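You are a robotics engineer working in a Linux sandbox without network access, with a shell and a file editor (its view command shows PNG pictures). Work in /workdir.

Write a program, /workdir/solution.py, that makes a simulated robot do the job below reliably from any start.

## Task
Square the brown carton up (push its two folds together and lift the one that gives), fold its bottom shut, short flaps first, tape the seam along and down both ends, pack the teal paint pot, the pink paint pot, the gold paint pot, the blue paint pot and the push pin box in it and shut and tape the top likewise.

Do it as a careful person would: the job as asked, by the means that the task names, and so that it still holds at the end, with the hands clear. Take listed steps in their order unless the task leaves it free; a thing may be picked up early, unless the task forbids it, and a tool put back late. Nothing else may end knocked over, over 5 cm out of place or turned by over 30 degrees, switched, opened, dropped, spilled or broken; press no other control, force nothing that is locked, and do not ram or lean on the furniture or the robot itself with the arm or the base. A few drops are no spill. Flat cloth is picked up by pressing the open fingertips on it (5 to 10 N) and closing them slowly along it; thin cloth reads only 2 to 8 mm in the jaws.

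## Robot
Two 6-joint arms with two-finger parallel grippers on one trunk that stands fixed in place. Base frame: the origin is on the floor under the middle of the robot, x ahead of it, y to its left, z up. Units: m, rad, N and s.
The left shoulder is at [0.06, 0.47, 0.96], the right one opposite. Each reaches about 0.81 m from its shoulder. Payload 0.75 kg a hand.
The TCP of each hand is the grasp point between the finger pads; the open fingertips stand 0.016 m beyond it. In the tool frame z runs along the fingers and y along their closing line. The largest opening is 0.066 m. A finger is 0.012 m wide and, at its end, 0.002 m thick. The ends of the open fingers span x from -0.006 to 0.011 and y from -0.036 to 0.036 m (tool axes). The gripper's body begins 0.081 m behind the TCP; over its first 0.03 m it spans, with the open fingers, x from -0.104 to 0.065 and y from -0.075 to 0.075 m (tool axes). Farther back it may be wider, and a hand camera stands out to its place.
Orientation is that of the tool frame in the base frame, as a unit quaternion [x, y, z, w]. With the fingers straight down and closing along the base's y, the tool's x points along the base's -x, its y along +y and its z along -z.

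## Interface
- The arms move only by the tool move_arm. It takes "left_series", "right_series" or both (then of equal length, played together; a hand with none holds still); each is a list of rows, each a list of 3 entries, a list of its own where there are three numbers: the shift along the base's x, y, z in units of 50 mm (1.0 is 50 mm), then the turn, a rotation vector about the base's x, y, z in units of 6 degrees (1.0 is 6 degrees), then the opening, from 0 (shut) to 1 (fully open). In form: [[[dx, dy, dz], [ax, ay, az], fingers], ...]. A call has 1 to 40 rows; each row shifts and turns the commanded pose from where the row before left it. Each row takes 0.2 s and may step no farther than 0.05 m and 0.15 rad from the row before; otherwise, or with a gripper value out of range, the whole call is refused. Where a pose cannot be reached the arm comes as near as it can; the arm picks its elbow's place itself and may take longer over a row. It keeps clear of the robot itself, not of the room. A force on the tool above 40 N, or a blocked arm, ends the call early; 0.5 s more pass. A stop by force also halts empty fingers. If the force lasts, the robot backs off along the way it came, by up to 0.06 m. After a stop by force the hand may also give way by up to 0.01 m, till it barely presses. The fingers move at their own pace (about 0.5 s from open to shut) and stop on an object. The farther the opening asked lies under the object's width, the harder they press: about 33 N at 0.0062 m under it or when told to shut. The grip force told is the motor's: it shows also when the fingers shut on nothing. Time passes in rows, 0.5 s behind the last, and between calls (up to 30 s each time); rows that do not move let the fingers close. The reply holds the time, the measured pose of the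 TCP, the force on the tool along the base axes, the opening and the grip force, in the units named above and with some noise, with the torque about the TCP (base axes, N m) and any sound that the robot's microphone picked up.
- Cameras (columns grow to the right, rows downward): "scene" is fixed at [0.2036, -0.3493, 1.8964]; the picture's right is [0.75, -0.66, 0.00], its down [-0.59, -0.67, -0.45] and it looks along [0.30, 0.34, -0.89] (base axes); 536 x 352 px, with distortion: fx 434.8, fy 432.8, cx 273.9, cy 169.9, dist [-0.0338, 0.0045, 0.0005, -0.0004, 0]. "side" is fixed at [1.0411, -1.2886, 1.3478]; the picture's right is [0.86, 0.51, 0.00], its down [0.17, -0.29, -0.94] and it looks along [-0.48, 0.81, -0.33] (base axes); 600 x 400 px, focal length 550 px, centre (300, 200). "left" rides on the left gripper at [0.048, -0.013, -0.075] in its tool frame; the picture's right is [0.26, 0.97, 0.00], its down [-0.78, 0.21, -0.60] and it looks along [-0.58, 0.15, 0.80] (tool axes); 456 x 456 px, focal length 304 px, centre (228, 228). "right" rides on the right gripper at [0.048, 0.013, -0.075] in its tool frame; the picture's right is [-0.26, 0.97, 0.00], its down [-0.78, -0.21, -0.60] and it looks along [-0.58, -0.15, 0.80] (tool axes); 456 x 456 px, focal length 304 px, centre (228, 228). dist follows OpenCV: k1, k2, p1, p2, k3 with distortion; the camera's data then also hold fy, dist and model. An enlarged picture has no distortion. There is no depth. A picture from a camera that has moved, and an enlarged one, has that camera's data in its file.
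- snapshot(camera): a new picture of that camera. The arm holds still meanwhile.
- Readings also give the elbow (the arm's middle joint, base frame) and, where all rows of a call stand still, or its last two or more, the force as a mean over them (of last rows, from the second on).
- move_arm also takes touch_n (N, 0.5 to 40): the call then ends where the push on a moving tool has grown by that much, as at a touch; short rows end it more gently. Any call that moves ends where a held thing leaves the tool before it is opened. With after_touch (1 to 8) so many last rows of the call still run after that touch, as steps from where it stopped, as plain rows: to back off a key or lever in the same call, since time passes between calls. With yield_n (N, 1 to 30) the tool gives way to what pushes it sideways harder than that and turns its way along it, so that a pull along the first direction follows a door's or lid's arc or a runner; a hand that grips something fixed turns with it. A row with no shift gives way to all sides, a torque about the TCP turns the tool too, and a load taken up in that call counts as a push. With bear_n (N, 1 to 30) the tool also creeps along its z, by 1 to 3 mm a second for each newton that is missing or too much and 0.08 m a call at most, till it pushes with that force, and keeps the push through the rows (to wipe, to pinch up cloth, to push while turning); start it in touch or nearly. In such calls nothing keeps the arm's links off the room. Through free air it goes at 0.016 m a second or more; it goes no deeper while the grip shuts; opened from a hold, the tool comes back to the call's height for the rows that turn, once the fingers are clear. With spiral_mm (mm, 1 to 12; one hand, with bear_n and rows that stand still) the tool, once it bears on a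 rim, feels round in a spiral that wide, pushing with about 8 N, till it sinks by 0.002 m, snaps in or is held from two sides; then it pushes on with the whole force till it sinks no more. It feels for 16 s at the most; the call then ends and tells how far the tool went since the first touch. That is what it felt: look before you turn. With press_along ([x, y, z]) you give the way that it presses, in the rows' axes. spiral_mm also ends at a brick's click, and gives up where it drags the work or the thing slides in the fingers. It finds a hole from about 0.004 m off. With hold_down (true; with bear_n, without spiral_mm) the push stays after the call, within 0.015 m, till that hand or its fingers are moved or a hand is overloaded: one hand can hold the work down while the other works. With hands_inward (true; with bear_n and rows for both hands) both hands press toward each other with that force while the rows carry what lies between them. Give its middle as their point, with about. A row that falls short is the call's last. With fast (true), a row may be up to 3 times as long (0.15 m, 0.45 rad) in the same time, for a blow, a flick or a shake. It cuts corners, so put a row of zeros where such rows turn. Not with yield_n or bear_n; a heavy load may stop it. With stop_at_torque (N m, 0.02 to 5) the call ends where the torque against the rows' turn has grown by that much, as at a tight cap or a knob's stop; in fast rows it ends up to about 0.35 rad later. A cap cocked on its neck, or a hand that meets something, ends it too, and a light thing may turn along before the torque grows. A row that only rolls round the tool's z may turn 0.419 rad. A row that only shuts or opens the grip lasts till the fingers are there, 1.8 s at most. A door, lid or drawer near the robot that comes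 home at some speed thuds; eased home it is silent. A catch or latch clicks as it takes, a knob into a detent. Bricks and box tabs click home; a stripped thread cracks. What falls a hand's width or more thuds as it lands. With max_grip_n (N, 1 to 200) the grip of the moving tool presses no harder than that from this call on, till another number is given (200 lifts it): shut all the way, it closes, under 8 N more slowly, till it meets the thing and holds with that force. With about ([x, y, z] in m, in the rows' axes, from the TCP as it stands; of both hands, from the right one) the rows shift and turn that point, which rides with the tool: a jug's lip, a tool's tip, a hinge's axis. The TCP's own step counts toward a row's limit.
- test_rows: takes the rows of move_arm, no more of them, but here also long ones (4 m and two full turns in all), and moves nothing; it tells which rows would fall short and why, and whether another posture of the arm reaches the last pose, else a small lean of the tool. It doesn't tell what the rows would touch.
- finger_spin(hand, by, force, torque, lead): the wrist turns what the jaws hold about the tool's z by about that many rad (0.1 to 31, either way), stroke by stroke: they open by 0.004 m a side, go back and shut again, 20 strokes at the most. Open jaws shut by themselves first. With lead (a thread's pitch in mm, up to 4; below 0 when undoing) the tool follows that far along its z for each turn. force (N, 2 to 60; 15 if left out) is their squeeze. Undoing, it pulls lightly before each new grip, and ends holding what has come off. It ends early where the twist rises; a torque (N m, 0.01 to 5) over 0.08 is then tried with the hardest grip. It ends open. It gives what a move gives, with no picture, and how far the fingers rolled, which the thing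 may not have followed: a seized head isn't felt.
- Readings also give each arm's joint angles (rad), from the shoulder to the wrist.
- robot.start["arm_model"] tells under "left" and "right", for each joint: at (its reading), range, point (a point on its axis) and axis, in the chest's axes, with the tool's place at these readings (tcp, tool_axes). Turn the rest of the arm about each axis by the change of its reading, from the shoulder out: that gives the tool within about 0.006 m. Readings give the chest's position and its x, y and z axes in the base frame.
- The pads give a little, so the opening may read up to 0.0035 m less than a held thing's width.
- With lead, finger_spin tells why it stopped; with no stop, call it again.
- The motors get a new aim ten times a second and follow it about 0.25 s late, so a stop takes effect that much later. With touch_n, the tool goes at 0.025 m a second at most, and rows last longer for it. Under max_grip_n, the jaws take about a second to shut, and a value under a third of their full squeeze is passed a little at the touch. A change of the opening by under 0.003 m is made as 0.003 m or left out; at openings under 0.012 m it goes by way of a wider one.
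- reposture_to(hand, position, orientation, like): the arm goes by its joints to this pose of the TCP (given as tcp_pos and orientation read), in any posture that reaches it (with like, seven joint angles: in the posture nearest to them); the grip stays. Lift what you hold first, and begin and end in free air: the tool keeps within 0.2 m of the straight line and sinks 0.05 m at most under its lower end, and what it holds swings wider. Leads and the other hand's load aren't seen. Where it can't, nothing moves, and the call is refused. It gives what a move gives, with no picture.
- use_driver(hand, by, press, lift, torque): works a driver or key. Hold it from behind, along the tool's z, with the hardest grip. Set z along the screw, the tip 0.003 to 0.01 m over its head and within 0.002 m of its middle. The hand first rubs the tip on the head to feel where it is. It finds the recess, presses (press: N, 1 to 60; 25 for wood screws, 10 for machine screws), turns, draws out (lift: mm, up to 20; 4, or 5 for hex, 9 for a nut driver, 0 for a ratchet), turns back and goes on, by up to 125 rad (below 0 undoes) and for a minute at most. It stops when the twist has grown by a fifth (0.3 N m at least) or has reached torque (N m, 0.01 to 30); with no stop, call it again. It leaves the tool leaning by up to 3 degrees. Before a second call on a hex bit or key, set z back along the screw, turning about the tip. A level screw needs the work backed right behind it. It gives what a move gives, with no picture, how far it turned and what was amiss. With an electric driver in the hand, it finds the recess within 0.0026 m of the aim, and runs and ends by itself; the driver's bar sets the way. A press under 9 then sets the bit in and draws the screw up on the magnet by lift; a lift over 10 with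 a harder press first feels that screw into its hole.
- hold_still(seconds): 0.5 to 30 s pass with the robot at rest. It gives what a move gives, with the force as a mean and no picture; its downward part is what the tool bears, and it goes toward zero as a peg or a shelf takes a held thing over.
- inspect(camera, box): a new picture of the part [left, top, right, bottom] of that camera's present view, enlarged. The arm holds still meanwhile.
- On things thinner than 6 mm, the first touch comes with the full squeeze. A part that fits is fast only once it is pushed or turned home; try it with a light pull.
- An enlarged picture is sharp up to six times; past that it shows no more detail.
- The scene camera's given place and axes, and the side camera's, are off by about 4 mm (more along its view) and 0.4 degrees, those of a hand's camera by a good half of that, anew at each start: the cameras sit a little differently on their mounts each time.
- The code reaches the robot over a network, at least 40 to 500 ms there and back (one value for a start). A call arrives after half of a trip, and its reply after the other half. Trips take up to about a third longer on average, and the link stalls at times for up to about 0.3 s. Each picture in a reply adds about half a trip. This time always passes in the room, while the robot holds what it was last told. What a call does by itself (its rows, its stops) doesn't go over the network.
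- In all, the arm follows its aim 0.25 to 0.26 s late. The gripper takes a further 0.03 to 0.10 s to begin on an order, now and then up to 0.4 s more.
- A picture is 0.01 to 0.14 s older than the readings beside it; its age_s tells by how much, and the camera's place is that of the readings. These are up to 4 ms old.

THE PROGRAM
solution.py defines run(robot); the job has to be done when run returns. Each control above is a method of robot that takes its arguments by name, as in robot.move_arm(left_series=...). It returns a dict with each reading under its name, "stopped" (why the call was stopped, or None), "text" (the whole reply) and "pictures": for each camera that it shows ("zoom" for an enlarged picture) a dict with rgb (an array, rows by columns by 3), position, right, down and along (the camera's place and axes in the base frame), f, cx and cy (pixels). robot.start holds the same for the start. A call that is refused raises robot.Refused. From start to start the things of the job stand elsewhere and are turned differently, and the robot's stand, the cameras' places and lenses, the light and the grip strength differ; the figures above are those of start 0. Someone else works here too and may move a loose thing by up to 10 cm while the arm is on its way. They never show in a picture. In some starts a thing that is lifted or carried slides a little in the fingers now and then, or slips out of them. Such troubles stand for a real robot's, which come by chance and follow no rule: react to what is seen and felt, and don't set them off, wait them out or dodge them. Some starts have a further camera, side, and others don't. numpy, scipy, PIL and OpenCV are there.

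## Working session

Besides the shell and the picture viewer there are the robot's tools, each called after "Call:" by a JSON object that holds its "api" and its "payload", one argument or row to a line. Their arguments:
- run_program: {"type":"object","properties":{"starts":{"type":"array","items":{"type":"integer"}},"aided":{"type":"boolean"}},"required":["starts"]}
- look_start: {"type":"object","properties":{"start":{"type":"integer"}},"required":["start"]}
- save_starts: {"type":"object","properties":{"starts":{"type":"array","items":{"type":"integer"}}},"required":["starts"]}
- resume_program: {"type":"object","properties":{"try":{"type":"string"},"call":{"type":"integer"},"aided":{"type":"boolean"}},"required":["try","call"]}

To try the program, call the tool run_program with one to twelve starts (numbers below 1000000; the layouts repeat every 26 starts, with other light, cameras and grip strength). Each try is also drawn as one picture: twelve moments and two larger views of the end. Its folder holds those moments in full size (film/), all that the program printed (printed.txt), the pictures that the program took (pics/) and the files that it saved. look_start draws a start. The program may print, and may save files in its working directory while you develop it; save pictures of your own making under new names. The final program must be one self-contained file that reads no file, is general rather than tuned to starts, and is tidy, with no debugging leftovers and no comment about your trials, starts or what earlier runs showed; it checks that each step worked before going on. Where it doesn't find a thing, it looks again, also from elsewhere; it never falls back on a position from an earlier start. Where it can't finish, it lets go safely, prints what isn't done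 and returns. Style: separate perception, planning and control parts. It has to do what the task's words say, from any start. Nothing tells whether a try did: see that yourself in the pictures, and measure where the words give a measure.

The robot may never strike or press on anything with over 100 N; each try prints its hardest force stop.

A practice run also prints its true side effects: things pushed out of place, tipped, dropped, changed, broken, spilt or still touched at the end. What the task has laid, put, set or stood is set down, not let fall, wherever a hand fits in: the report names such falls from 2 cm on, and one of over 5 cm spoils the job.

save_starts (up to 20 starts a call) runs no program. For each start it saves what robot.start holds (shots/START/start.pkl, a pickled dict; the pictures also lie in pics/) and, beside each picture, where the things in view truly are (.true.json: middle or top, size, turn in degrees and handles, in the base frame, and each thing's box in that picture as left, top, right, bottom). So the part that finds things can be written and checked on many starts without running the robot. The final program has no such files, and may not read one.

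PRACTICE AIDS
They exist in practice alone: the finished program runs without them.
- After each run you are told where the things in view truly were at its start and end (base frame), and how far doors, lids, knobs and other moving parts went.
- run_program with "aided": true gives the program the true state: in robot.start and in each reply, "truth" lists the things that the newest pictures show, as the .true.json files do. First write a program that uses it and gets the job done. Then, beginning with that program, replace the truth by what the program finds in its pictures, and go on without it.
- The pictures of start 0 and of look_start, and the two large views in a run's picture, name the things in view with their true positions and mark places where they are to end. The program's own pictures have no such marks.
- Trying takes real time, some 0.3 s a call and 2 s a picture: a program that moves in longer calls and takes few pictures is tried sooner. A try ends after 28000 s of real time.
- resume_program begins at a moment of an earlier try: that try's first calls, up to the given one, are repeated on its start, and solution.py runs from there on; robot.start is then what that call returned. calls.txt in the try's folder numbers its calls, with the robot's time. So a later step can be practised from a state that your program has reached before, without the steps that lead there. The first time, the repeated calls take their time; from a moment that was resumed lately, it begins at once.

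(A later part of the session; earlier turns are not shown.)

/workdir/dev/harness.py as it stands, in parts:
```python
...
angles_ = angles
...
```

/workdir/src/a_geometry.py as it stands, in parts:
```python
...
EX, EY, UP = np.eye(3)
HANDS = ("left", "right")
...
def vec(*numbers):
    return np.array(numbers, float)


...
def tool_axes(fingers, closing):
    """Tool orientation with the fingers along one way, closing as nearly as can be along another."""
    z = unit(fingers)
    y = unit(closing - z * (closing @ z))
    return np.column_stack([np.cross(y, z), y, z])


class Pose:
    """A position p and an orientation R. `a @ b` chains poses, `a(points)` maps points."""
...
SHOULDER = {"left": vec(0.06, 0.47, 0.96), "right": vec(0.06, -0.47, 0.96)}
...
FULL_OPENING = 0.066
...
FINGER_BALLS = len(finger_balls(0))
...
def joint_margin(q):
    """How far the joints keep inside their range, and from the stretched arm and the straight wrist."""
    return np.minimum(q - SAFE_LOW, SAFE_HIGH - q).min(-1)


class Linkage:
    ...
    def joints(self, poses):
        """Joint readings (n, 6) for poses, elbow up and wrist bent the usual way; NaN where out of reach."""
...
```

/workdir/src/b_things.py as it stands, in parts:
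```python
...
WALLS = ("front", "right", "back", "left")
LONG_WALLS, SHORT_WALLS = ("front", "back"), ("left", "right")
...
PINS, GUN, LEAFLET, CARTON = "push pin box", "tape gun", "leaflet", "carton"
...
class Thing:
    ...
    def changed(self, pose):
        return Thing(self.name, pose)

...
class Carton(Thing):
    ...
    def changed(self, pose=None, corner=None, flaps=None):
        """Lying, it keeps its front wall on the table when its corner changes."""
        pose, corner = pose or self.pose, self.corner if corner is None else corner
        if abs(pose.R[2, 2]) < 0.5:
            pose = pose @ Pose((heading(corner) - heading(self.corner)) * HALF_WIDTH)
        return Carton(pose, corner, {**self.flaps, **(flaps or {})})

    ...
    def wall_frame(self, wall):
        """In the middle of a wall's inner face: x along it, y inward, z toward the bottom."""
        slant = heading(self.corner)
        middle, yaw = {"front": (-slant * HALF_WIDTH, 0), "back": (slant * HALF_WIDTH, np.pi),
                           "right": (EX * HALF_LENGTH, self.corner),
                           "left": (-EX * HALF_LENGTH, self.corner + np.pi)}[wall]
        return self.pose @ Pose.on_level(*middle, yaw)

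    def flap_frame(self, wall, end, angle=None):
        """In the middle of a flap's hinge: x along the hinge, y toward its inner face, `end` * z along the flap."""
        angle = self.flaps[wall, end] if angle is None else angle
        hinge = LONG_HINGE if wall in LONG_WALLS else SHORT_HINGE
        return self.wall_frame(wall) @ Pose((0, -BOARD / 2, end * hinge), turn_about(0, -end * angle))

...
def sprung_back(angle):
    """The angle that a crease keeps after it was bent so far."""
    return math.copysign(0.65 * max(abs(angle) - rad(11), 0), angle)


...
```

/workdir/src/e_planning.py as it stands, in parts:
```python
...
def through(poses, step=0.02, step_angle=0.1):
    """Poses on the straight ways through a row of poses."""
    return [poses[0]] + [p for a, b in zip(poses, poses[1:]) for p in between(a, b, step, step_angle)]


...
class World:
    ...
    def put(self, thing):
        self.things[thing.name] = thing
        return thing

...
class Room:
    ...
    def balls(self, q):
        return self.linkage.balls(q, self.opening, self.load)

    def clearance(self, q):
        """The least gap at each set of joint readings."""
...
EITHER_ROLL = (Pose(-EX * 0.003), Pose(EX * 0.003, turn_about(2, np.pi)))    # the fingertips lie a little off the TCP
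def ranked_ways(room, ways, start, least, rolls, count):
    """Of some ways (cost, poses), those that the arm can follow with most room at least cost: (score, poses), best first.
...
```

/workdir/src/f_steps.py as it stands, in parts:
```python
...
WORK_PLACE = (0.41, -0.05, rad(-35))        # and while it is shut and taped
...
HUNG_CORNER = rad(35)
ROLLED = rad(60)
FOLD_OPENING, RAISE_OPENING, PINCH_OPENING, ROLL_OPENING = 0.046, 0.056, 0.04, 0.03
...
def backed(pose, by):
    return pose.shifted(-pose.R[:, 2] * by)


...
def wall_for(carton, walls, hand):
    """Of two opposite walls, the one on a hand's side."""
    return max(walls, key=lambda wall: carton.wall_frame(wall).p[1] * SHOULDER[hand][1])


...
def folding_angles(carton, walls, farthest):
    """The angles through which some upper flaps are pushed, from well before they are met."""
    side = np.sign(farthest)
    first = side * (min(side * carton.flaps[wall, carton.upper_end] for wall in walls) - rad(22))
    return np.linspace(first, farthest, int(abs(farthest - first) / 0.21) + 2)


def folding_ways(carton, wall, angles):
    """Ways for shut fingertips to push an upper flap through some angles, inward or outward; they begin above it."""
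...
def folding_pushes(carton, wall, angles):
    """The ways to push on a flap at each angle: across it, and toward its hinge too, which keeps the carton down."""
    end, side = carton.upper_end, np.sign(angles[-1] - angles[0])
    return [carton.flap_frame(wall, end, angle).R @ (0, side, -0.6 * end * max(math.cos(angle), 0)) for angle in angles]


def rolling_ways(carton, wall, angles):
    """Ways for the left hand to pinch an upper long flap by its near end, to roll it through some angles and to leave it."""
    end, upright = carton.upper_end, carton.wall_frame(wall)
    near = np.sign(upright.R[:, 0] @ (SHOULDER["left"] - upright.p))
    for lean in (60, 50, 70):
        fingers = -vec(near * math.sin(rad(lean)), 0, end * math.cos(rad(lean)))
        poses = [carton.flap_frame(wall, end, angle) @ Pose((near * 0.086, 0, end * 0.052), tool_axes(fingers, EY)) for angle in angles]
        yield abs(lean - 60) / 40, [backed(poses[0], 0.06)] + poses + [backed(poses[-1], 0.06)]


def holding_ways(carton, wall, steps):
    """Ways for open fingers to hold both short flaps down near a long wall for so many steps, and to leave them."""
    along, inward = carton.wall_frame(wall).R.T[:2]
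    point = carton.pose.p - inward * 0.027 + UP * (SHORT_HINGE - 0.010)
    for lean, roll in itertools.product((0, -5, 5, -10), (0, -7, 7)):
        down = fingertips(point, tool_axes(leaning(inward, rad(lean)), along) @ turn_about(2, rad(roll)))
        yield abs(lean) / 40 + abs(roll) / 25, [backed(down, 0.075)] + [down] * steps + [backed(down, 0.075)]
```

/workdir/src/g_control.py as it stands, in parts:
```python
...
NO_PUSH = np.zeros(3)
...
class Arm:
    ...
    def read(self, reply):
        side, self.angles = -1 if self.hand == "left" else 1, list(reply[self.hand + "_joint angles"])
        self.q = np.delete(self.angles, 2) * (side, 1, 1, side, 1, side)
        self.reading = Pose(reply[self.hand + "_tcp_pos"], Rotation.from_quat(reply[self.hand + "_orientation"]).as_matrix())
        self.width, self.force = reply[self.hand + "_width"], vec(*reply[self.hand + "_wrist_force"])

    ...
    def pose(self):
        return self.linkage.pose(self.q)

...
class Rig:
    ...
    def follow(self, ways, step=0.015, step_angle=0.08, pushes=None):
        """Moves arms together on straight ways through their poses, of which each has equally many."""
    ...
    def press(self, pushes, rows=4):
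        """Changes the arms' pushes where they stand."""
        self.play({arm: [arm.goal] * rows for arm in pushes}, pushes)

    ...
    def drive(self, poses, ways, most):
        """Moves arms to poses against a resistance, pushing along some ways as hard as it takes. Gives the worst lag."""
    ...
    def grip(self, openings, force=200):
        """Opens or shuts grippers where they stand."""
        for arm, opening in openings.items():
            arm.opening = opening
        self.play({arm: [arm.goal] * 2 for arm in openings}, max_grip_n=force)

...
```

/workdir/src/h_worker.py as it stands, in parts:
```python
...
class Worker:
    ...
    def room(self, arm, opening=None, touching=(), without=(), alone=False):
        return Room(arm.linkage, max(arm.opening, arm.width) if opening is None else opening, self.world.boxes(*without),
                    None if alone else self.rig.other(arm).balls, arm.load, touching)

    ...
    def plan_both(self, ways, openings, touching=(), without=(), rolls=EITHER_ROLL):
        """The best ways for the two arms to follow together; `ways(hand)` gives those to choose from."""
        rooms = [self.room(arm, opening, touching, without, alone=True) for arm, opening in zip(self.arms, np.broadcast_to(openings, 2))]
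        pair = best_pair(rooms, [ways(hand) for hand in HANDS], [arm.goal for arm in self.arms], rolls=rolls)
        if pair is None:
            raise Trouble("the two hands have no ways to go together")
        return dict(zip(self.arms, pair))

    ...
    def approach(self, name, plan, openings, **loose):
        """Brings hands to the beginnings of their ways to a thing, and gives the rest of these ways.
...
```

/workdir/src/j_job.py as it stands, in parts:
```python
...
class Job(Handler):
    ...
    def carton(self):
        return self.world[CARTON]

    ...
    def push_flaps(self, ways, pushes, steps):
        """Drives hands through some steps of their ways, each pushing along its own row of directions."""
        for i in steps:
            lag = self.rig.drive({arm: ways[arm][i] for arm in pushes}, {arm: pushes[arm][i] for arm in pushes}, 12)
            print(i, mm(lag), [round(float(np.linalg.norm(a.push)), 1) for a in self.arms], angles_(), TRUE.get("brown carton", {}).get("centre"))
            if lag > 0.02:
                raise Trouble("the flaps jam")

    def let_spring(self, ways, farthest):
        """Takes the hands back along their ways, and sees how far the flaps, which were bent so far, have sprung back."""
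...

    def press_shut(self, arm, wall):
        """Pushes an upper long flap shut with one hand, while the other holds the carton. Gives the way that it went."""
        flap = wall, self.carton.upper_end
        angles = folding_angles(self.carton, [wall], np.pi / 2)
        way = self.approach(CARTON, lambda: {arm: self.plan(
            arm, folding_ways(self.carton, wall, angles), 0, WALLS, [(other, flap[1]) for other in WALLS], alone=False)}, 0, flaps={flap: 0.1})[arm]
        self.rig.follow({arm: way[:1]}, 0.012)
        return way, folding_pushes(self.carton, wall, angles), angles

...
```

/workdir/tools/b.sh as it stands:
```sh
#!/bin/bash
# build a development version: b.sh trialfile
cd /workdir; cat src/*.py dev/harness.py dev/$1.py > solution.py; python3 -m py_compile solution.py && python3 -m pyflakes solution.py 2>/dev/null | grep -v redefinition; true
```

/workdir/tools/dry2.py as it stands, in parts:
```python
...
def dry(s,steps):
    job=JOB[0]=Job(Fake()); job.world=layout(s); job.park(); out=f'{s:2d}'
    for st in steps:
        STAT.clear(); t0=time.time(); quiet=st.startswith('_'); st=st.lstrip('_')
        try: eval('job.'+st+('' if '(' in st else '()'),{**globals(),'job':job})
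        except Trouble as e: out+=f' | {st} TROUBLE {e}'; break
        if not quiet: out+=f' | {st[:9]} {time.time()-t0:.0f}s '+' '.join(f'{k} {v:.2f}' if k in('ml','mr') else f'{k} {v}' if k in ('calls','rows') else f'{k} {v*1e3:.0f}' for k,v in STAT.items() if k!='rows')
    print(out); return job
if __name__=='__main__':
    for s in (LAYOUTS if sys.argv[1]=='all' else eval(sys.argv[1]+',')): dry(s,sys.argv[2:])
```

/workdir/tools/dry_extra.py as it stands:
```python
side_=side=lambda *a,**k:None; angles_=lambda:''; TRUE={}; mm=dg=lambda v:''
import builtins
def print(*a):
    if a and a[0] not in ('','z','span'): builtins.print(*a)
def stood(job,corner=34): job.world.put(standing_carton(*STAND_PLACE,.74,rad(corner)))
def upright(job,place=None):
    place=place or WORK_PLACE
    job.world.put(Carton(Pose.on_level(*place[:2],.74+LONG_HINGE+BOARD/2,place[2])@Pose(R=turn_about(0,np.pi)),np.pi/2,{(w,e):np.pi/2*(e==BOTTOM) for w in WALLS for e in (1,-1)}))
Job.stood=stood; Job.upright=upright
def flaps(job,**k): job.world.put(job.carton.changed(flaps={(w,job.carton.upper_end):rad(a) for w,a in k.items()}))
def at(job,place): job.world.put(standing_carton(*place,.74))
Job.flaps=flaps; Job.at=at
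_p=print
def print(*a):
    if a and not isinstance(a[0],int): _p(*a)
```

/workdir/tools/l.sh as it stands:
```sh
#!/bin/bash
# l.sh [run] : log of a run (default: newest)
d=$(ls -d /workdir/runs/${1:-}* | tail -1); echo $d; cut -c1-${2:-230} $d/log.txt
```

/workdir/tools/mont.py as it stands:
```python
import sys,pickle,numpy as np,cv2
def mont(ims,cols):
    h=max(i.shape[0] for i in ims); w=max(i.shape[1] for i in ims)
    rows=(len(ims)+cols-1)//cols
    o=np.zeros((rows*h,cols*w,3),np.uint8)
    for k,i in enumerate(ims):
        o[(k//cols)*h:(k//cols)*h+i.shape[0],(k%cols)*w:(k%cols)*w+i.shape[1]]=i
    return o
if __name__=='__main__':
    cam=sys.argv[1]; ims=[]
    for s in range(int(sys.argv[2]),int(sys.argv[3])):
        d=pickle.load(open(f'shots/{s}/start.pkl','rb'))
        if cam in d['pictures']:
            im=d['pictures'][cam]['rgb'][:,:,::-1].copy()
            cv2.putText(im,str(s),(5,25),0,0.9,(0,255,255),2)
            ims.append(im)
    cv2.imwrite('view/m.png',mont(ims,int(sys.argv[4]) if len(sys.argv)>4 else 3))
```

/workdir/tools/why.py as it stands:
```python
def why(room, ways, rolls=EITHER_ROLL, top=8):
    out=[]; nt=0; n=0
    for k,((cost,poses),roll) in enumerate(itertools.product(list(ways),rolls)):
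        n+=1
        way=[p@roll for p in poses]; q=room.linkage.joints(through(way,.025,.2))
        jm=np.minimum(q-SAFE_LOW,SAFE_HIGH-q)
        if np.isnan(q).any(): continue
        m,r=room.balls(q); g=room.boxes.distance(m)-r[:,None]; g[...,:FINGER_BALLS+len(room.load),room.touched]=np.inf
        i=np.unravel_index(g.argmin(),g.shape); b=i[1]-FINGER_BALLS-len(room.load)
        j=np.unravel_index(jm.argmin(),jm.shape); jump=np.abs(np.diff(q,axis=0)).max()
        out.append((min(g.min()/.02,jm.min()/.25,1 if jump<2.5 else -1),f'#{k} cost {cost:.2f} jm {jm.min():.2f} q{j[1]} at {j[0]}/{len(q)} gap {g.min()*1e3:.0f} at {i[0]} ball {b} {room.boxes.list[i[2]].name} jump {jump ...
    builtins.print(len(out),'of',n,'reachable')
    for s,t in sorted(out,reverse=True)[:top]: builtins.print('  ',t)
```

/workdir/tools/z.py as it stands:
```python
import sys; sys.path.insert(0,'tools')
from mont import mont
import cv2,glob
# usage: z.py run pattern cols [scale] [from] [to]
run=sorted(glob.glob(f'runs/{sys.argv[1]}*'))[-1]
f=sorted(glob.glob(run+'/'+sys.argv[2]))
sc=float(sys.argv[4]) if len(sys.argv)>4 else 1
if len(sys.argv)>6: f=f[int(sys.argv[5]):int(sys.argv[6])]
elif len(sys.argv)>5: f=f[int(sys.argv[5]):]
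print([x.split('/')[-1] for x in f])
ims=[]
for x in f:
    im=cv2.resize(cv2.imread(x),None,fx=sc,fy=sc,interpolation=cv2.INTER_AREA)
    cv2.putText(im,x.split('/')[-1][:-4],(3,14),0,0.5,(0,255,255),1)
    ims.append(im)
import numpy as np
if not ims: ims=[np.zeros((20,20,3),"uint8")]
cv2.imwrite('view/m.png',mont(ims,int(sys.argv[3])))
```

```bash
cd /workdir; cat > /tmp/q1.py <<'EOF'
import sys; sys.argv=['x']
src=open('/workdir/tools/dry2.py').read().replace("if __name__=='__main__'","if 0"); exec(src); exec(open('tools/why.py').read())
job=dry(4,['_make_room','_at(WORK_PLACE)','_flaps(left=80,right=80)'])
for mode in (0,1):
  if mode: job.upright(); job.flaps(left=75,right=75)
  c=job.carton; end=c.upper_end
  second,first=(wall_for(c,LONG_WALLS,h) for h in HANDS)
  angles=np.linspace(0,ROLLED,7); moving=[(w,end) for w in SHORT_WALLS+(first,)]
  rl=job.room(job.left,ROLL_OPENING,(),moving,True); rr=job.room(job.right,FULL_OPENING,(),moving,True)
  why(rl,rolling_ways(c,first,angles),top=6); why(rr,holding_ways(c,second,7),top=4)
  A=ranked_ways(rl,rolling_ways(c,first,angles),job.left.goal,.003,EITHER_ROLL,24); B=ranked_ways(rr,holding_ways(c,second,7),job.right.goal,.003,EITHER_ROLL,24)
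  for s,w in B[:3]:
   for _,a in A[:6]:
    (m1,r1),(m2,r2)=rl.balls(rl.linkage.joints(a)),rr.balls(rr.linkage.joints(w))
    d=np.linalg.norm(m1[:,:,None]-m2[:,None],axis=-1)-r1[:,None]-r2; i=np.unravel_index(d.argmin(),d.shape)
    builtins.print(i[0],i[1]-FINGER_BALLS,i[2]-FINGER_BALLS,(d.min((1,2))*1e3).round(), a[5].R[:,0].round(1))
EOF
OMP_NUM_THREADS=1 python3 /tmp/q1.py | cut -c1-200
```

```text
 4
6 of 6 reachable
   #5 cost 0.25 jm 0.25 q3 at 9/13 gap 1 at 9 ball -24 left jump 0.3
   #1 cost 0.00 jm -0.10 q3 at 9/13 gap 3 at 9 ball -24 left jump 0.6
   #4 cost 0.25 jm 0.01 q5 at 6/13 gap 2 at 9 ball -19 left jump 5.9
   #3 cost 0.25 jm -0.13 q4 at 7/13 gap 5 at 9 ball -24 left jump 5.9
   #2 cost 0.25 jm -0.14 q4 at 7/13 gap 0 at 9 ball 18 ('back', 1) jump 4.3
   #0 cost 0.00 jm -0.12 q3 at 9/13 gap 4 at 9 ball -19 left jump 5.7
12 of 24 reachable
   #22 cost 0.53 jm 0.45 q2 at 0/13 gap 24 at 3 ball -9 ('back', 1) jump 0.1
   #20 cost 0.53 jm 0.45 q2 at 0/13 gap 24 at 3 ball -12 ('back', 1) jump 0.1
   #18 cost 0.25 jm 0.45 q2 at 0/13 gap 29 at 3 ball 16 ('back', 1) jump 0.1
   #8 cost 0.41 jm 0.13 q2 at 0/13 gap 16 at 3 ball 0 ('back', 1) jump 0.1
6 of 6 reachable
   #1 cost 0.00 jm -0.11 q3 at 9/13 gap -7 at 9 ball 17 deck jump 0.5
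   #4 cost 0.25 jm -0.01 q5 at 6/13 gap 2 at 9 ball -19 left jump 6.0
   #3 cost 0.25 jm -0.13 q3 at 7/13 gap 5 at 9 ball -24 left jump 6.0
   #2 cost 0.25 jm -0.12 q3 at 7/13 gap 0 at 9 ball 18 ('front', -1) jump 5.6
   #0 cost 0.00 jm -0.13 q3 at 9/13 gap 4 at 9 ball -19 left jump 5.8
   #5 cost 0.25 jm 0.19 q3 at 9/13 gap -22 at 9 ball 17 deck jump 0.3
18 of 24 reachable
   #7 cost 0.12 jm 0.31 q1 at 3/13 gap 22 at 3 ball 0 ('front', -1) jump 0.1
   #23 cost 0.53 jm 0.39 q1 at 3/13 gap 24 at 3 ball -9 ('front', -1) jump 0.1
   #21 cost 0.53 jm 0.39 q1 at 3/13 gap 24 at 3 ball -12 ('front', -1) jump 0.1
   #19 cost 0.25 jm 0.39 q1 at 3/13 gap 29 at 3 ball 16 ('front', -1) jump 0.1
```

```bash
cd /workdir; cat > /tmp/q2.py <<'EOF'
import sys; sys.argv=['x']
src=open('/workdir/tools/dry2.py').read().replace("if __name__=='__main__'","if 0"); exec(src); exec(open('tools/why.py').read())
job=dry(4,['_make_room','_at(WORK_PLACE)','_flaps(left=80,right=80)'])
def rw(carton, wall, angles, sgn, leans):
    end, upright = carton.upper_end, carton.wall_frame(wall)
    near = sgn*np.sign(upright.R[:, 0] @ (SHOULDER["left"] - upright.p))
    for lean in leans:
        fingers = -vec(near * math.sin(rad(lean)), 0, end * math.cos(rad(lean)))
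        poses = [carton.flap_frame(wall, end, angle) @ Pose((near * 0.086, 0, end * 0.054), tool_axes(fingers, EY)) for angle in angles]
        yield abs(lean - 60) / 40, [backed(poses[0], 0.05)] + poses + [backed(poses[-1], 0.05)]
for mode in (0,1):
  if mode: job.upright(); job.flaps(left=75,right=75)
  c=job.carton; end=c.upper_end
  for arm in job.arms:
   for wh in HANDS:
    wall=wall_for(c,LONG_WALLS,wh)
    for sgn in (1,-1):
      moving=[(w,end) for w in SHORT_WALLS+(wall,)]
      room=job.room(arm,ROLL_OPENING,SHORT_WALLS,moving,True); out=''
      for lean in (25,35,45,55,65,75,85):
        best=None
        for cost,poses in rw(c,wall,np.linspace(0,rad(58),7),sgn,(lean,)):
          for roll in EITHER_ROLL:
            q=room.linkage.joints(through([p@roll for p in poses],.025,.2))
            if np.isnan(q).any() or np.abs(np.diff(q,axis=0)).max()>2.5: continue
            r=(min(joint_margin(q).min()/.25,room.clearance(q).min()/.02),joint_margin(q).min(),room.clearance(q).min())
            best=max(best or r,r)
        out+=f' {lean}:'+(f'{best[1]:.2f}/{best[2]*1e3:.0f}' if best else '-')
      builtins.print(mode,arm.hand,'wall on',wh,'near' if sgn>0 else 'far',out)
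EOF
OMP_NUM_THREADS=1 python3 /tmp/q2.py | cut -c1-200
```

```text
 4
0 left wall on left near  25:0.31/-4 35:0.42/1 45:0.19/10 55:0.10/9 65:0.20/39 75:0.42/44 85:0.41/40
0 left wall on left far  25:- 35:- 45:- 55:- 65:- 75:- 85:-
0 left wall on right near  25:0.35/-15 35:0.09/1 45:-0.17/3 55:- 65:0.11/39 75:0.39/44 85:0.51/27
0 left wall on right far  25:- 35:- 45:- 55:- 65:- 75:- 85:-
0 right wall on left near  25:- 35:- 45:- 55:- 65:- 75:- 85:-
0 right wall on left far  25:- 35:- 45:- 55:- 65:- 75:- 85:-
0 right wall on right near  25:- 35:- 45:- 55:- 65:- 75:- 85:-0.14/27
0 right wall on right far  25:- 35:- 45:- 55:- 65:- 75:- 85:-
1 left wall on left near  25:0.27/-4 35:0.22/1 45:0.05/10 55:0.11/9 65:0.33/9 75:0.43/9 85:0.06/4
1 left wall on left far  25:- 35:- 45:- 55:- 65:- 75:- 85:-
1 left wall on right near  25:0.22/-15 35:-0.03/1 45:- 55:- 65:0.06/-13 75:0.33/-28 85:0.43/-45
1 left wall on right far  25:- 35:- 45:- 55:- 65:- 75:- 85:-
1 right wall on left near  25:- 35:- 45:- 55:- 65:- 75:- 85:-
1 right wall on left far  25:- 35:- 45:- 55:- 65:- 75:- 85:-
1 right wall on right near  25:- 35:- 45:- 55:- 65:- 75:- 85:-
1 right wall on right far  25:- 35:- 45:- 55:- 65:- 75:- 85:-
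```

```bash
cd /workdir; python3 - <<'EOF'
p='src/f_steps.py'; s=open(p).read()
s=s.replace("for lean in (60, 50, 70):","for lean in (70, 65, 75, 60):").replace("abs(lean - 60) / 40, [backed(poses[0], 0.06)] + poses + [backed(poses[-1], 0.06)]","abs(lean - 70) / 40, [backed(poses[0], 0.055)] + poses + [backed(poses[-1], 0.05)]")
s=s.replace("(0, -5, 5, -10), (0, -7, 7))","(0, -5, 5, -10), (0, -7, 7, -14, 14))").replace("ROLLED = rad(60)","ROLLED = rad(58)")
open(p,'w').write(s)
p='src/j_job.py'; s=open(p).read()
a=s.index('    def press_shut')
s=s[:a]+'''    def press_shut(self, arm, wall, bracing):
        """Pushes an upper long flap shut with one hand, and gives its way. The other hand keeps its place, pushing along `bracing`."""
        flap, other = (wall, self.carton.upper_end), self.rig.other(arm)
        angles = folding_angles(self.carton, [wall], np.pi / 2)
        way = self.approach(CARTON, lambda: {arm: self.plan(
            arm, folding_ways(self.carton, wall, angles), 0, WALLS, [(each, flap[1]) for each in SHORT_WALLS + (wall,)], alone=False)},
            0, flaps={flap: 0.2})[arm]
        self.rig.follow({arm: way[:1]}, 0.012)
        pushes = {arm: folding_pushes(self.carton, wall, angles)}
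        if bracing is not None:
            pushes[other] = [bracing] * len(way)
        self.push_flaps({arm: way, other: [other.target] * len(way)}, pushes, range(1, len(way)))
        self.world.put(self.carton.changed(flaps={flap: np.pi / 2}))
        return way

    def fold_long_flaps(self):
        """The left hand rolls one long flap over while the right holds the short ones down; then both are pressed shut."""
        end, left, right = self.carton.upper_end, self.left, self.right
        first, second = (wall_for(self.carton, LONG_WALLS, hand) for hand in HANDS)
        moving = [(wall, end) for wall in SHORT_WALLS + (first,)]

        def plan():
            angles = np.linspace(self.carton.flaps[first, end], ROLLED, 7)
            return self.plan_both(lambda hand: rolling_ways(self.carton, first, angles) if hand == "left"
                                  else holding_ways(self.carton, second, len(angles)), (ROLL_OPENING, FULL_OPENING), SHORT_WALLS, moving)

        ways = self.approach(CARTON, plan, (ROLL_OPENING, FULL_OPENING), corner=0.03, flaps={(wall, end): 0.1 for wall in WALLS})
        self.rig.follow({left: ways[left][:1]}, 0.012)
        self.rig.grip({left: 0})
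        self.rig.drive({right: ways[right][0]}, {right: -UP}, 8)
        self.rig.follow({left: ways[left][1:-1]}, 0.006)
        print(angles_(), TRUE.get("brown carton", {}).get("centre"))
        side_(self, self.carton.pose.p + UP * .05, .2)
        self.rig.follow({right: ways[right][-1:]}, pushes={right: NO_PUSH})
        self.world.put(self.carton.changed(flaps={**dict.fromkeys(moving, rad(88)), (first, end): ROLLED}))
        ways[right] = self.press_shut(right, second, self.carton.wall_frame(first).R[:, 1])
        self.rig.press({left: NO_PUSH, right: -UP * 14})
        self.rig.grip({left: ROLL_OPENING / 2})
        self.rig.follow({left: ways[left][-1:]})
        self.world.put(self.carton.changed(flaps={(first, end): sprung_back(ROLLED)}))
        ways[left] = self.press_shut(left, first, None)
        self.let_spring(ways, dict.fromkeys(LONG_WALLS, np.pi / 2))
'''
open(p,'w').write(s)
EOF
OMP_NUM_THREADS=1 python3 tools/dry2.py 4,8 _make_room '_at(WORK_PLACE)' '_flaps(left=80,right=80)' fold_long_flaps _park _upright '_flaps(left=75,right=75)' fold_long_flaps | grep -v None; tools/b.sh t6
```

```text
 4 | fold_long 1s calls 36 ml 0.31 mr 0.09 | fold_long 2s calls 36 ml 0.26 mr 0.20 l:deck 12
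 8 | fold_long 2s calls 36 ml 0.31 mr 0.09 | fold_long 2s calls 36 ml 0.26 mr 0.20 l:deck 12
```

Call:
{"api": "resume_program", "payload": {
  "try": "089_start4",
  "call": 191,
  "aided": true
}}

```text
start 4: the program ran to its end; ended at 641 s after 79 calls; force stops 0; side effects: none; picture: runs/092_start4/film.png
truly, at the start (base frame, m): brown carton middle [0.463, 0.092, 0.742], turned -93.0 degrees; teal paint pot middle [0.59, 0.215, 0.76], turned -79.0 degrees; brown carton inside top [0.421, 0.095, 0.818], turned -93.0 degrees; pink paint pot middle [0.61, 0.322, 0.76], turned -102.0 degrees; gold paint pot middle [0.499, -0.312, 0.76], turned -84.0 degrees; blue paint pot middle [0.743, -0.344, 0.76], turned -105.0 degrees; push pin box middle [0.463, 0.29, 0.757], turned -90.0 degrees; brown carton left bottom flap middle [0.382, 0.127, 0.748], turned to 0.0 degrees (shut 90.0, open 0.0); brown carton back bottom flap middle [0.369, -0.053, 0.751], turned to 0.0 degrees (shut 90.0, open 0.0); brown carton front bottom flap middle [0.377, 0.097, 0.742], turned to 0.0 degrees (shut 90.0, open 0.0); brown carton left wall middle [0.464, 0.123, 0.748], turned to 2.0 degrees (shut 90.0, open 0.0); brown carton back wall middle [0.455, -0.057, 0.751], turned to 178.0 degrees (shut 90.0, open 0.0); brown carton left top flap middle [0.547, 0.118, 0.748], turned to 0.0 degrees (shut 90.0, open 0.0); brown carton front top flap middle [0.549, 0.088, 0.742], turned to 0.0 degrees (shut 90.0, open 0.0); brown carton back top flap middle [0.542, -0.062, 0.751], turned to 0.0 degrees (shut 90.0, open 0.0)
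truly, at the end (base frame, m): brown carton middle [0.373, -0.119, 0.864], turned -33.0 degrees; teal paint pot middle [0.331, 0.354, 0.76], turned -79.0 degrees; brown carton inside top [0.414, -0.055, 0.906], turned -33.0 degrees; pink paint pot middle [0.61, 0.322, 0.76], turned -102.0 degrees; gold paint pot middle [0.499, -0.312, 0.76], turned -84.0 degrees; blue paint pot middle [0.743, -0.344, 0.76], turned -105.0 degrees; push pin box middle [0.454, 0.403, 0.757], turned -55.0 degrees; brown carton back bottom flap middle [0.444, -0.015, 0.939], turned to 45.9 degrees (shut 90.0, open 0.0); brown carton front bottom flap middle [0.389, -0.094, 0.935], turned to 53.1 degrees (shut 90.0, open 0.0); brown carton left bottom flap middle [0.357, -0.019, 0.909], turned to 88.2 degrees (shut 90.0, open 0.0); brown carton right bottom flap middle [0.474, -0.092, 0.91], turned to 87.9 degrees (shut 90.0, open 0.0); brown carton back wall middle [0.458, 0.008, 0.864], turned to 91.4 degrees (shut 90.0, open 0.0); brown carton left wall middle [0.326, 0.002, 0.864], turned to 88.6 degrees (shut 90.0, open 0.0); brown carton right wall middle [0.506, -0.113, 0.864], turned to 88.6 degrees (shut 90.0, open 0.0); brown carton back top flap middle [0.458, 0.008, 0.778], turned to 0.3 degrees (shut 90.0, open 0.0); brown carton front top flap middle [0.373, -0.118, 0.778], turned to 2.0 degrees (shut 90.0, open 0.0)
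truly, parts that move: brown carton left bottom flap turns from 90 (shut) to 0 (open) degrees: 0 at the start, 0 to 102 on the way, 88.2 at the end; brown carton back bottom flap turns from 90 (shut) to 0 (open) degrees: 0 at the start, -6.8 to 86.7 on the way, 45.9 at the end; brown carton front bottom flap turns from 90 (shut) to 0 (open) degrees: 0 at the start, -0.4 to 90.3 on the way, 53.1 at the end; brown carton left wall turns from 90 (shut) to 0 (open) degrees: 2 at the start, 2 to 90 on the way, 88.6 at the end; brown carton back wall turns from 90 (shut) to 0 (open) degrees: 178 at the start, 90 to 178 on the way, 91.4 at the end; brown carton left top flap turns from 90 (shut) to 0 (open) degrees: 0 at the start, -1.2 to 0 on the way, -1.1 at the end; brown carton front top flap turns from 90 (shut) to 0 (open) degrees: 0 at the start, -0.1 to 6 on the way, 2 at the end; brown carton back top flap turns from 90 (shut) to 0 (open) degrees: 0 at the start, -1 to 0.3 on the way, 0.3 at the end
```

```bash
cd /workdir; tools/l.sh "" 220
```

```text
/workdir/runs/092_start4
#197    measure share 0.62 of 468 EST corner 87.1 bB=-6 fT=1 lB=76 rB=79 front 365.0 -110.6 863.8 yaw -35.1 | TRUE bB=-6 lB=78 lT=-1 lW=87 rB=79 rW=87 front ([0.366, -0.115, 0.864], -35.0, 90)
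#197    measure share 0.63 of 468 EST corner 87.1 bB=-6 fT=1 lB=76 rB=79 front 365.0 -110.6 863.8 yaw -35.1 | TRUE bB=-6 lB=78 lT=-1 lW=87 rB=79 rW=87 front ([0.366, -0.115, 0.864], -35.0, 90)
#202    measure share 0.86 of 149 EST corner 87.0 bB=-6 fT=1 lB=76 rB=78 front 365.0 -110.3 863.8 yaw -35.1 | TRUE  front ([0.366, -0.115, 0.864], -35.0, 90)
#209    measure share 0.88 of 414 EST corner 86.6 bB=-6 fT=1 lB=79 rB=78 front 364.3 -109.8 863.8 yaw -35.0 | TRUE bB=-6 lB=78 lT=-1 lW=87 rB=79 rW=87 front ([0.366, -0.115, 0.864], -35.0, 90)
#215 TRUE bB=54 lB=102 lT=-1 lW=88 rB=102 rW=88 [0.367, -0.115, 0.864]
#220    measure share 0.77 of 248 EST corner 86.6 bB=58 fT=1 lB=88 rB=88 front 364.8 -111.2 863.8 yaw -35.1 | TRUE bB=55 lB=86 lT=-1 lW=88 rB=89 rW=88 front ([0.367, -0.116, 0.864], -35.0, 89)
#224 1 2.6 [0.0, 0.0] TRUE bB=55 lB=86 lT=-1 lW=87 rB=89 rW=87 [0.366, -0.116, 0.864]
#225 2 2.6 [0.0, 0.0] TRUE bB=55 lB=86 lT=-1 lW=87 rB=89 rW=87 [0.366, -0.116, 0.864]
#226 3 1.9 [0.0, 0.0] TRUE bB=55 fB=6 lB=86 lT=-1 lW=88 rB=89 rW=88 [0.372, -0.114, 0.864]
#231 4 4.9 [7.3, 0.6] TRUE bB=57 fB=14 lB=86 lT=-1 lW=88 rB=89 rW=88 [0.379, -0.114, 0.864]
#232 5 3.3 [7.3, 0.6] TRUE bB=57 fB=24 lB=87 lT=-1 lW=88 rB=88 rW=88 [0.38, -0.115, 0.864]
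#233 6 2.6 [7.3, 0.6] TRUE bB=57 fB=38 lB=87 lT=-1 lW=89 rB=88 rW=89 [0.379, -0.116, 0.864]
#234 7 2.9 [7.3, 0.6] TRUE bB=57 fB=51 lB=88 lT=-1 lW=89 rB=88 rW=89 [0.378, -0.117, 0.864]
#239 8 5.7 [3.2, 2.8] TRUE bB=56 fB=68 fT=5 lB=88 lT=-1 lW=89 rB=88 rW=89 [0.375, -0.121, 0.864]
#242 9 3.2 [1.3, 4.3] TRUE bB=57 fB=79 fT=5 lB=89 lT=-1 lW=90 rB=89 rW=90 [0.375, -0.121, 0.864]
#243 10 3.2 [1.3, 4.3] TRUE bB=57 fB=88 fT=5 lB=90 lT=-1 lW=90 rB=90 rW=90 [0.375, -0.121, 0.864]
#251    measure share 0.76 of 237 EST corner 86.6 bB=33 fT=1 fB=90 lB=88 rB=88 front 367.7 -113.2 863.8 yaw -32.4 | TRUE bB=32 fB=90 fT=6 lB=90 lT=-1 lW=90 rB=90 rW=90 front ([0.373, -0.122, 0.864], -33.0, 90)
#255 1 3.0 [0.0, 14.0] TRUE bB=32 fB=90 fT=6 lB=90 lT=-1 lW=90 rB=90 rW=90 [0.373, -0.122, 0.864]
#256 2 2.8 [0.0, 14.0] TRUE bB=32 fB=90 fT=6 lB=90 lT=-1 lW=90 rB=90 rW=90 [0.373, -0.122, 0.864]
#258 3 2.1 [1.7, 14.0] TRUE bB=39 fB=90 fT=6 lB=90 lT=-1 lW=90 rB=90 rW=90 [0.373, -0.122, 0.864]
#260 4 1.1 [3.1, 14.0] TRUE bB=52 fB=90 fT=6 lB=90 lT=-1 lW=90 rB=90 rW=90 [0.373, -0.122, 0.864]
#261 5 3.0 [3.1, 14.0] TRUE bB=62 fB=90 fT=6 lB=90 lW=90 rB=90 rW=90 [0.373, -0.122, 0.864]
#263 6 1.6 [4.4, 14.0] TRUE bB=75 fB=90 fT=6 lB=90 lW=90 rB=90 rW=90 [0.373, -0.122, 0.864]
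#264 7 3.0 [4.4, 14.0] TRUE bB=85 fB=90 fT=6 lB=90 lW=90 rB=90 rW=90 [0.373, -0.122, 0.864]
#270    measure share 0.82 of 415 EST corner 87.3 bB=46 fT=1 fB=52 lB=86 rB=90 front 368.9 -113.4 863.8 yaw -32.6 | TRUE bB=46 fB=53 fT=2 lB=88 lW=89 rB=88 rW=89 front ([0.373, -0.119, 0.864], -33.0, 90)
#270 == checkpoint long | TRUE bB=46 fB=53 fT=2 lB=88 lW=89 rB=88 rW=89
#270 end, cpu 6.0 TRUE bB=46 fB=53 fT=2 lB=88 lW=89 rB=88 rW=89
```

```bash
cd /workdir; python3 tools/z.py 092 'fit_197*' 3 1
```

```text
['fit_197_cart0.png', 'fit_197_cart1.png', 'fit_197_cart2.png']
```

View /workdir/view/m.png

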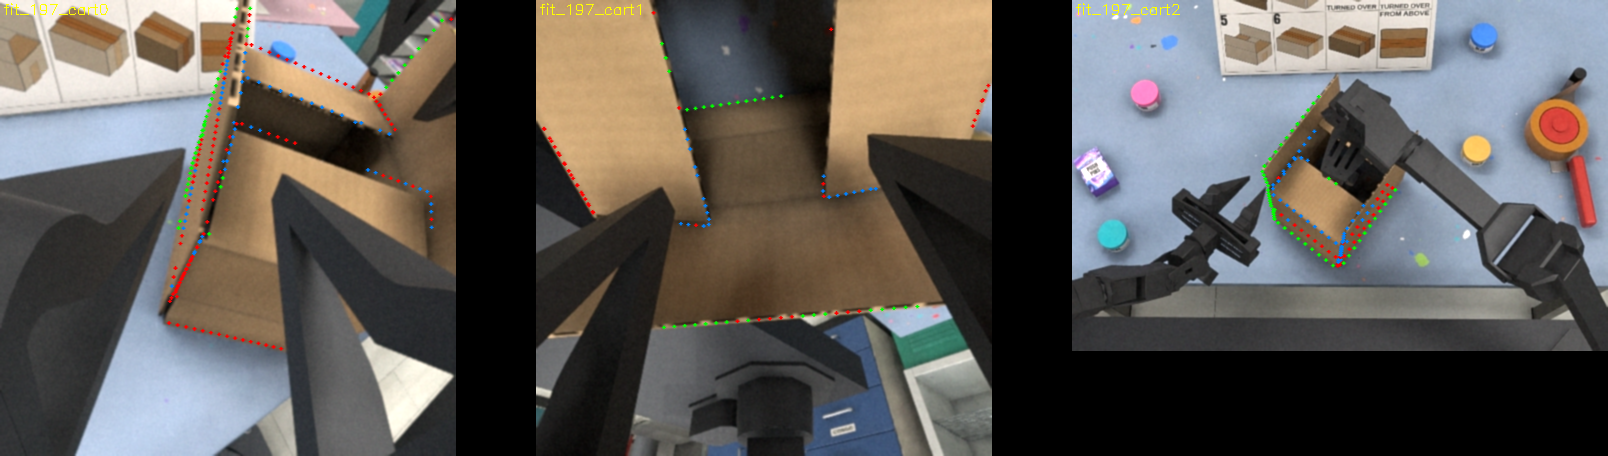

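```bash
cd /workdir; ls -t dev/*.py | head -30 | tr '\n' ' '; echo; grep -l "snap" runs/0[4-6]*/log.txt runs/0[4-6]*/printed.txt 2>/dev/null | tr '\n' ' '; echo; sed -n '/^def pickgun/,$p' dev/lib0.py
```

```text
dev/t6.py dev/harness.py dev/t4.py dev/t5.py dev/t3.py dev/t2.py dev/t1.py dev/c1.py dev/e36.py dev/lib0.py dev/e35.py dev/e34.py dev/e33.py dev/e32.py dev/e31.py dev/e30.py dev/e29.py dev/e28.py dev/e27.py dev/e26.py dev/e25.py dev/e24.py dev/e23.py dev/e22.py dev/e21.py dev/e20.py dev/e19.py dev/e18.py dev/e17.py dev/e16.py 
runs/051_start20/log.txt runs/058_start20/log.txt runs/064_start20/log.txt runs/066_start20/log.txt runs/049_start20/printed.txt runs/051_start20/printed.txt runs/056_start20/printed.txt 
def pickgun(b):
    c,G=gunframe(b.TT['red tape gun']); p=c+G@GRIP; R=G@G2T
    b.go('right',(p+[0,0,.12],R,1))
    b.go('right',(p+[0,0,.04],R,1))
    e=b.p['right']-b.cmd['right'][0]; e[2]=0
    b.go('right',(p-e+[0,0,.004],R,1),v=.012); b.go('right',(p-e-[0,0,.03],R,1),v=.004,touch_n=6)
    b.go('right',(None,None,0))
    b.go('right',(p+[0,0,.2],R,0),v=.02)
    return p,R
from scipy.optimize import least_squares
def guntrue(b,G0=None):
    t=b.TT['red tape gun']; c=A(t['centre']); hd=A(t['handles'][0])-c
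    if 'red tape gun' not in b.T: print('   (stale gun)')
    if G0 is None: G0=b.R["right"]@G2T@Ry(rad(BETA))
    def res(v):
        G=rv(v)@G0
        return np.r_[(G@[-.0931,-.0176,0]-hd)/.0006,(deg(math.acos(np.clip(G[2,2],-1,1)))-t['tilt'])/.4,wrap(math.atan2(G[1,0],G[0,0])-rad(t['yaw']))*math.hypot(G[0,0],G[1,0])/.006,v*.5]
    G=rv(least_squares(res,np.zeros(3)).x)@G0
    return c,G
def inhand(b,say=True):
    c,G=guntrue(b); p,R=b.p['right'],b.R['right']
    b.hold=(G.T@(p-c),G.T@R)
    if say: print('   inhand',(b.hold[0]*1e3).round(1),np.degrees(logR(b.hold[1]@G2T)).round(1),'roller',((c+G@ROLLER)*1e3).round(1),'axis',G[:,2].round(3),'gx',G[:,0].round(2))
    return c+G@ROLLER,G
def gunG(m,phi):
    m=unit(m); dn=A([0,0,-1.]); gx=dn*np.cos(rad(phi))+m*np.sin(rad(phi)); gy=-m*np.cos(rad(phi))+dn*np.sin(rad(phi))
    return np.c_[gx,gy,np.cross(gx,gy)]
def gp(b,roller,m,phi):
    G=gunG(m,phi)
    return A(roller)+G@(b.hold[0]-ROLLER),G@b.hold[1]

FLIP=np.diag([-1.,-1,1])
def track(h,poses,branch=1):
    qs=[]
    for p,R in poses:
        s=[q for q in ik(h,p,R) if q[4]*branch>0]
        if not s: return None
        if qs and np.abs(s[0]-qs[-1]).max()>2: return None
        qs.append(s[0])
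    return A(qs)
def report(h,poses):
    for f in (0,1):
        for br in (1,-1):
            q=track(h,[(p,R@FLIP if f else R) for p,R in poses],br)
            print('   flip',f,'branch',br,None if q is None else (q.min(0).round(2),q.max(0).round(2)))
def bestflip(h,poses,branch=1):
    c=[]
    for F in (np.eye(3),FLIP):
        q=track(h,[(p,R@F) for p,R in poses],branch)
        c.append((np.inf if q is None else np.abs(q[:,5]).max(),F))
    return min(c,key=lambda x:x[0])[1]
Z=A([0,0,1.]); ex=A([1,0,0.]); ey=A([0,1,0.])
def box(b,top=.914):
    t=b.T['inside']; a=t['yaw']; a=(a+90)%180-90
    L=Rz(rad(a))[:,0]; c=A(t['top']); c[2]=top
    return c,L,np.cross(Z,L)
class Gun:
    def __init__(s,b):
        s.b=b; b.snap('scene'); inhand(b); s.c,s.L,s.W=box(b); s.B=np.c_[s.L,s.W,Z]; s.e=np.zeros(3)
    def pose(s,l,z,psi,w=0):
        p,R=gp(s.b,s.c+s.L*l+Z*z+s.W*w,-s.L,psi); return p+s.e,R
    def to(s,*pts,v=.006,w=.08,**kw):
        s.b.go('right',*[s.pose(*p) for p in pts],v=v,w=w,**kw)
    def look(s,l=.08,z=0,r=.1,cam='side'):
        b=s.b; h=b.hold; b.zoom(cam,s.c+s.L*l+Z*z,r); r,G=inhand(b,False)
        print('    roller',((r-s.c)@s.B*1e3).round(0),'axis',(G[:,2]@s.B).round(2),'psi',round(deg(math.atan2(-G[:,0]@s.L,-G[2,0]))),'hold',(b.hold[0]*1e3).round(0),np.degrees(logR(b.hold[1]@G2T)).round(0),'carton',((box(b)[0]-s.c)@s.B*1e3).round(0)[:2],b.T['inside']['yaw']); b.hold=h
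        return (r-s.c)@s.B
def inplane(h,p,beta,y):
    u=A(p)-SH[h]; u[2]=0; return tool(-Z*np.cos(rad(beta))+unit(u)*np.sin(rad(beta)),y=y)
def pickgun2(b,beta=30,gx=-.046):
    c,G=gunframe(b.TT['red tape gun']); p=c+G@A([gx,-.0176,-.012]); R=inplane('right',p,beta,G[:,1])
    b.goq('right',p+[0,0,.19],R,.8,branch=1); print(b.q['right'])
    b.go('right',(p+[0,0,.04],R)); print(b.q['right'])
    e=b.p['right']-b.cmd['right'][0]; e[2]=0; p=p-e; R=inplane('right',p,beta,G[:,1])
    b.go('right',(p+[0,0,.004],R),v=.012); b.go('right',(p-[0,0,.035],R),v=.004,touch_n=6); print(b.q['right'])
    b.go('right',(None,None,0))
    b.go('right',(p+[0,0,.02],R,0),(p+[0,0,.22],R,0),v=.02); print(b.q['right'])
    return p,R
def pickgun3(b,beta=35,gx=-.046):
    c,G=gunframe(b.TT['red tape gun']); p=c+G@A([gx,-.0176,-.014]); R=G@G2T
    for k in (0,1,-1,2,-2,3,-3,4,-4):
        Q=rv(G[:,0]*rad(k))@R
        qs=[ik('right',p+Z*h,Q) for h in (0,.06,.12,.2)]
        if all(qs) and all(abs(q[0][5])<3.02 and q[0][5]*qs[0][0][5]>0 for q in qs): R=Q; print('lean',k,qs[0][0]); break
    b.goq('right',p+[0,0,.12],R,.8,branch=1)
    b.go('right',(p+[0,0,.04],R))
    e=b.p['right']-b.cmd['right'][0]; e[2]=0; p=p-e
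    b.go('right',(p-[0,0,.018],R),v=.008)
    b.go('right',(None,None,0),max_grip_n=10); p=b.p['right']
    nose=p+G@A([.19,0,-.016])
    b.go('right',*[(nose+rv(G[:,1]*rad(a))@(p-nose)+Z*.012,R) for a in np.linspace(0,beta,8)],v=.012)
    b.snap('side'); inhand(b)
    b.go('right',(None,None,0),(None,None,0),(None,None,0),max_grip_n=200)
    b.go('right',(b.cmd['right'][0]+Z*.1,),v=.012)
    b.snap('side'); inhand(b)
def seam(s,h=.109,r=.012):
    """point and normal (L,Z) of the roller's centre; s from the far edge's start (negative: far wall)"""
    q=np.pi/2*r
    if s<0: return A([h+r,s]),A([1.,0])
    if s<q: n=A([np.cos(s/r),np.sin(s/r)]); return A([h,0])+r*n,n
    s-=q
    if s<2*h: return A([h-s,r]),A([0,1.])
    s-=2*h
    if s<q: n=A([-np.sin(s/r),np.cos(s/r)]); return A([-h,0])+r*n,n
    return A([-h-r,q-s]),A([-1.,0])
def rollerat(g):
    b=g.b; G=b.R['right']@b.hold[1].T
    return (b.p['right']+G@(ROLLER-b.hold[0])-g.c)@g.B
def stroke(g,ss,psi,press=.022,look=()):
    b=g.b
    for s in ss:
        P,n=seam(s); t=A([-n[1],n[0]]); g.bt=getattr(g,'bt',0)
        Q=P-n*press+t*g.bt
        g.to((Q[0],Q[1],psi(s)),v=.012,quiet=True); r=rollerat(g)
        d=P-r[[0,2]]; g.bt=np.clip(g.bt+.6*d@t,-.03,.035); g.e=g.e-g.W*r[1]*.7
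        print(f'  #{b.n} s {s*1e3:.0f} r',(r*1e3).round(0),'bt',round(g.bt*1e3),'F',(b.F['right']@g.B).round(0),'w',round(b.w['right']*1e3,1),'q',np.degrees(b.q['right'][3:5]).round(0))
        if any(abs(s-x)<1e-4 for x in look): g.look(P[0]*.8,r=.12)
```

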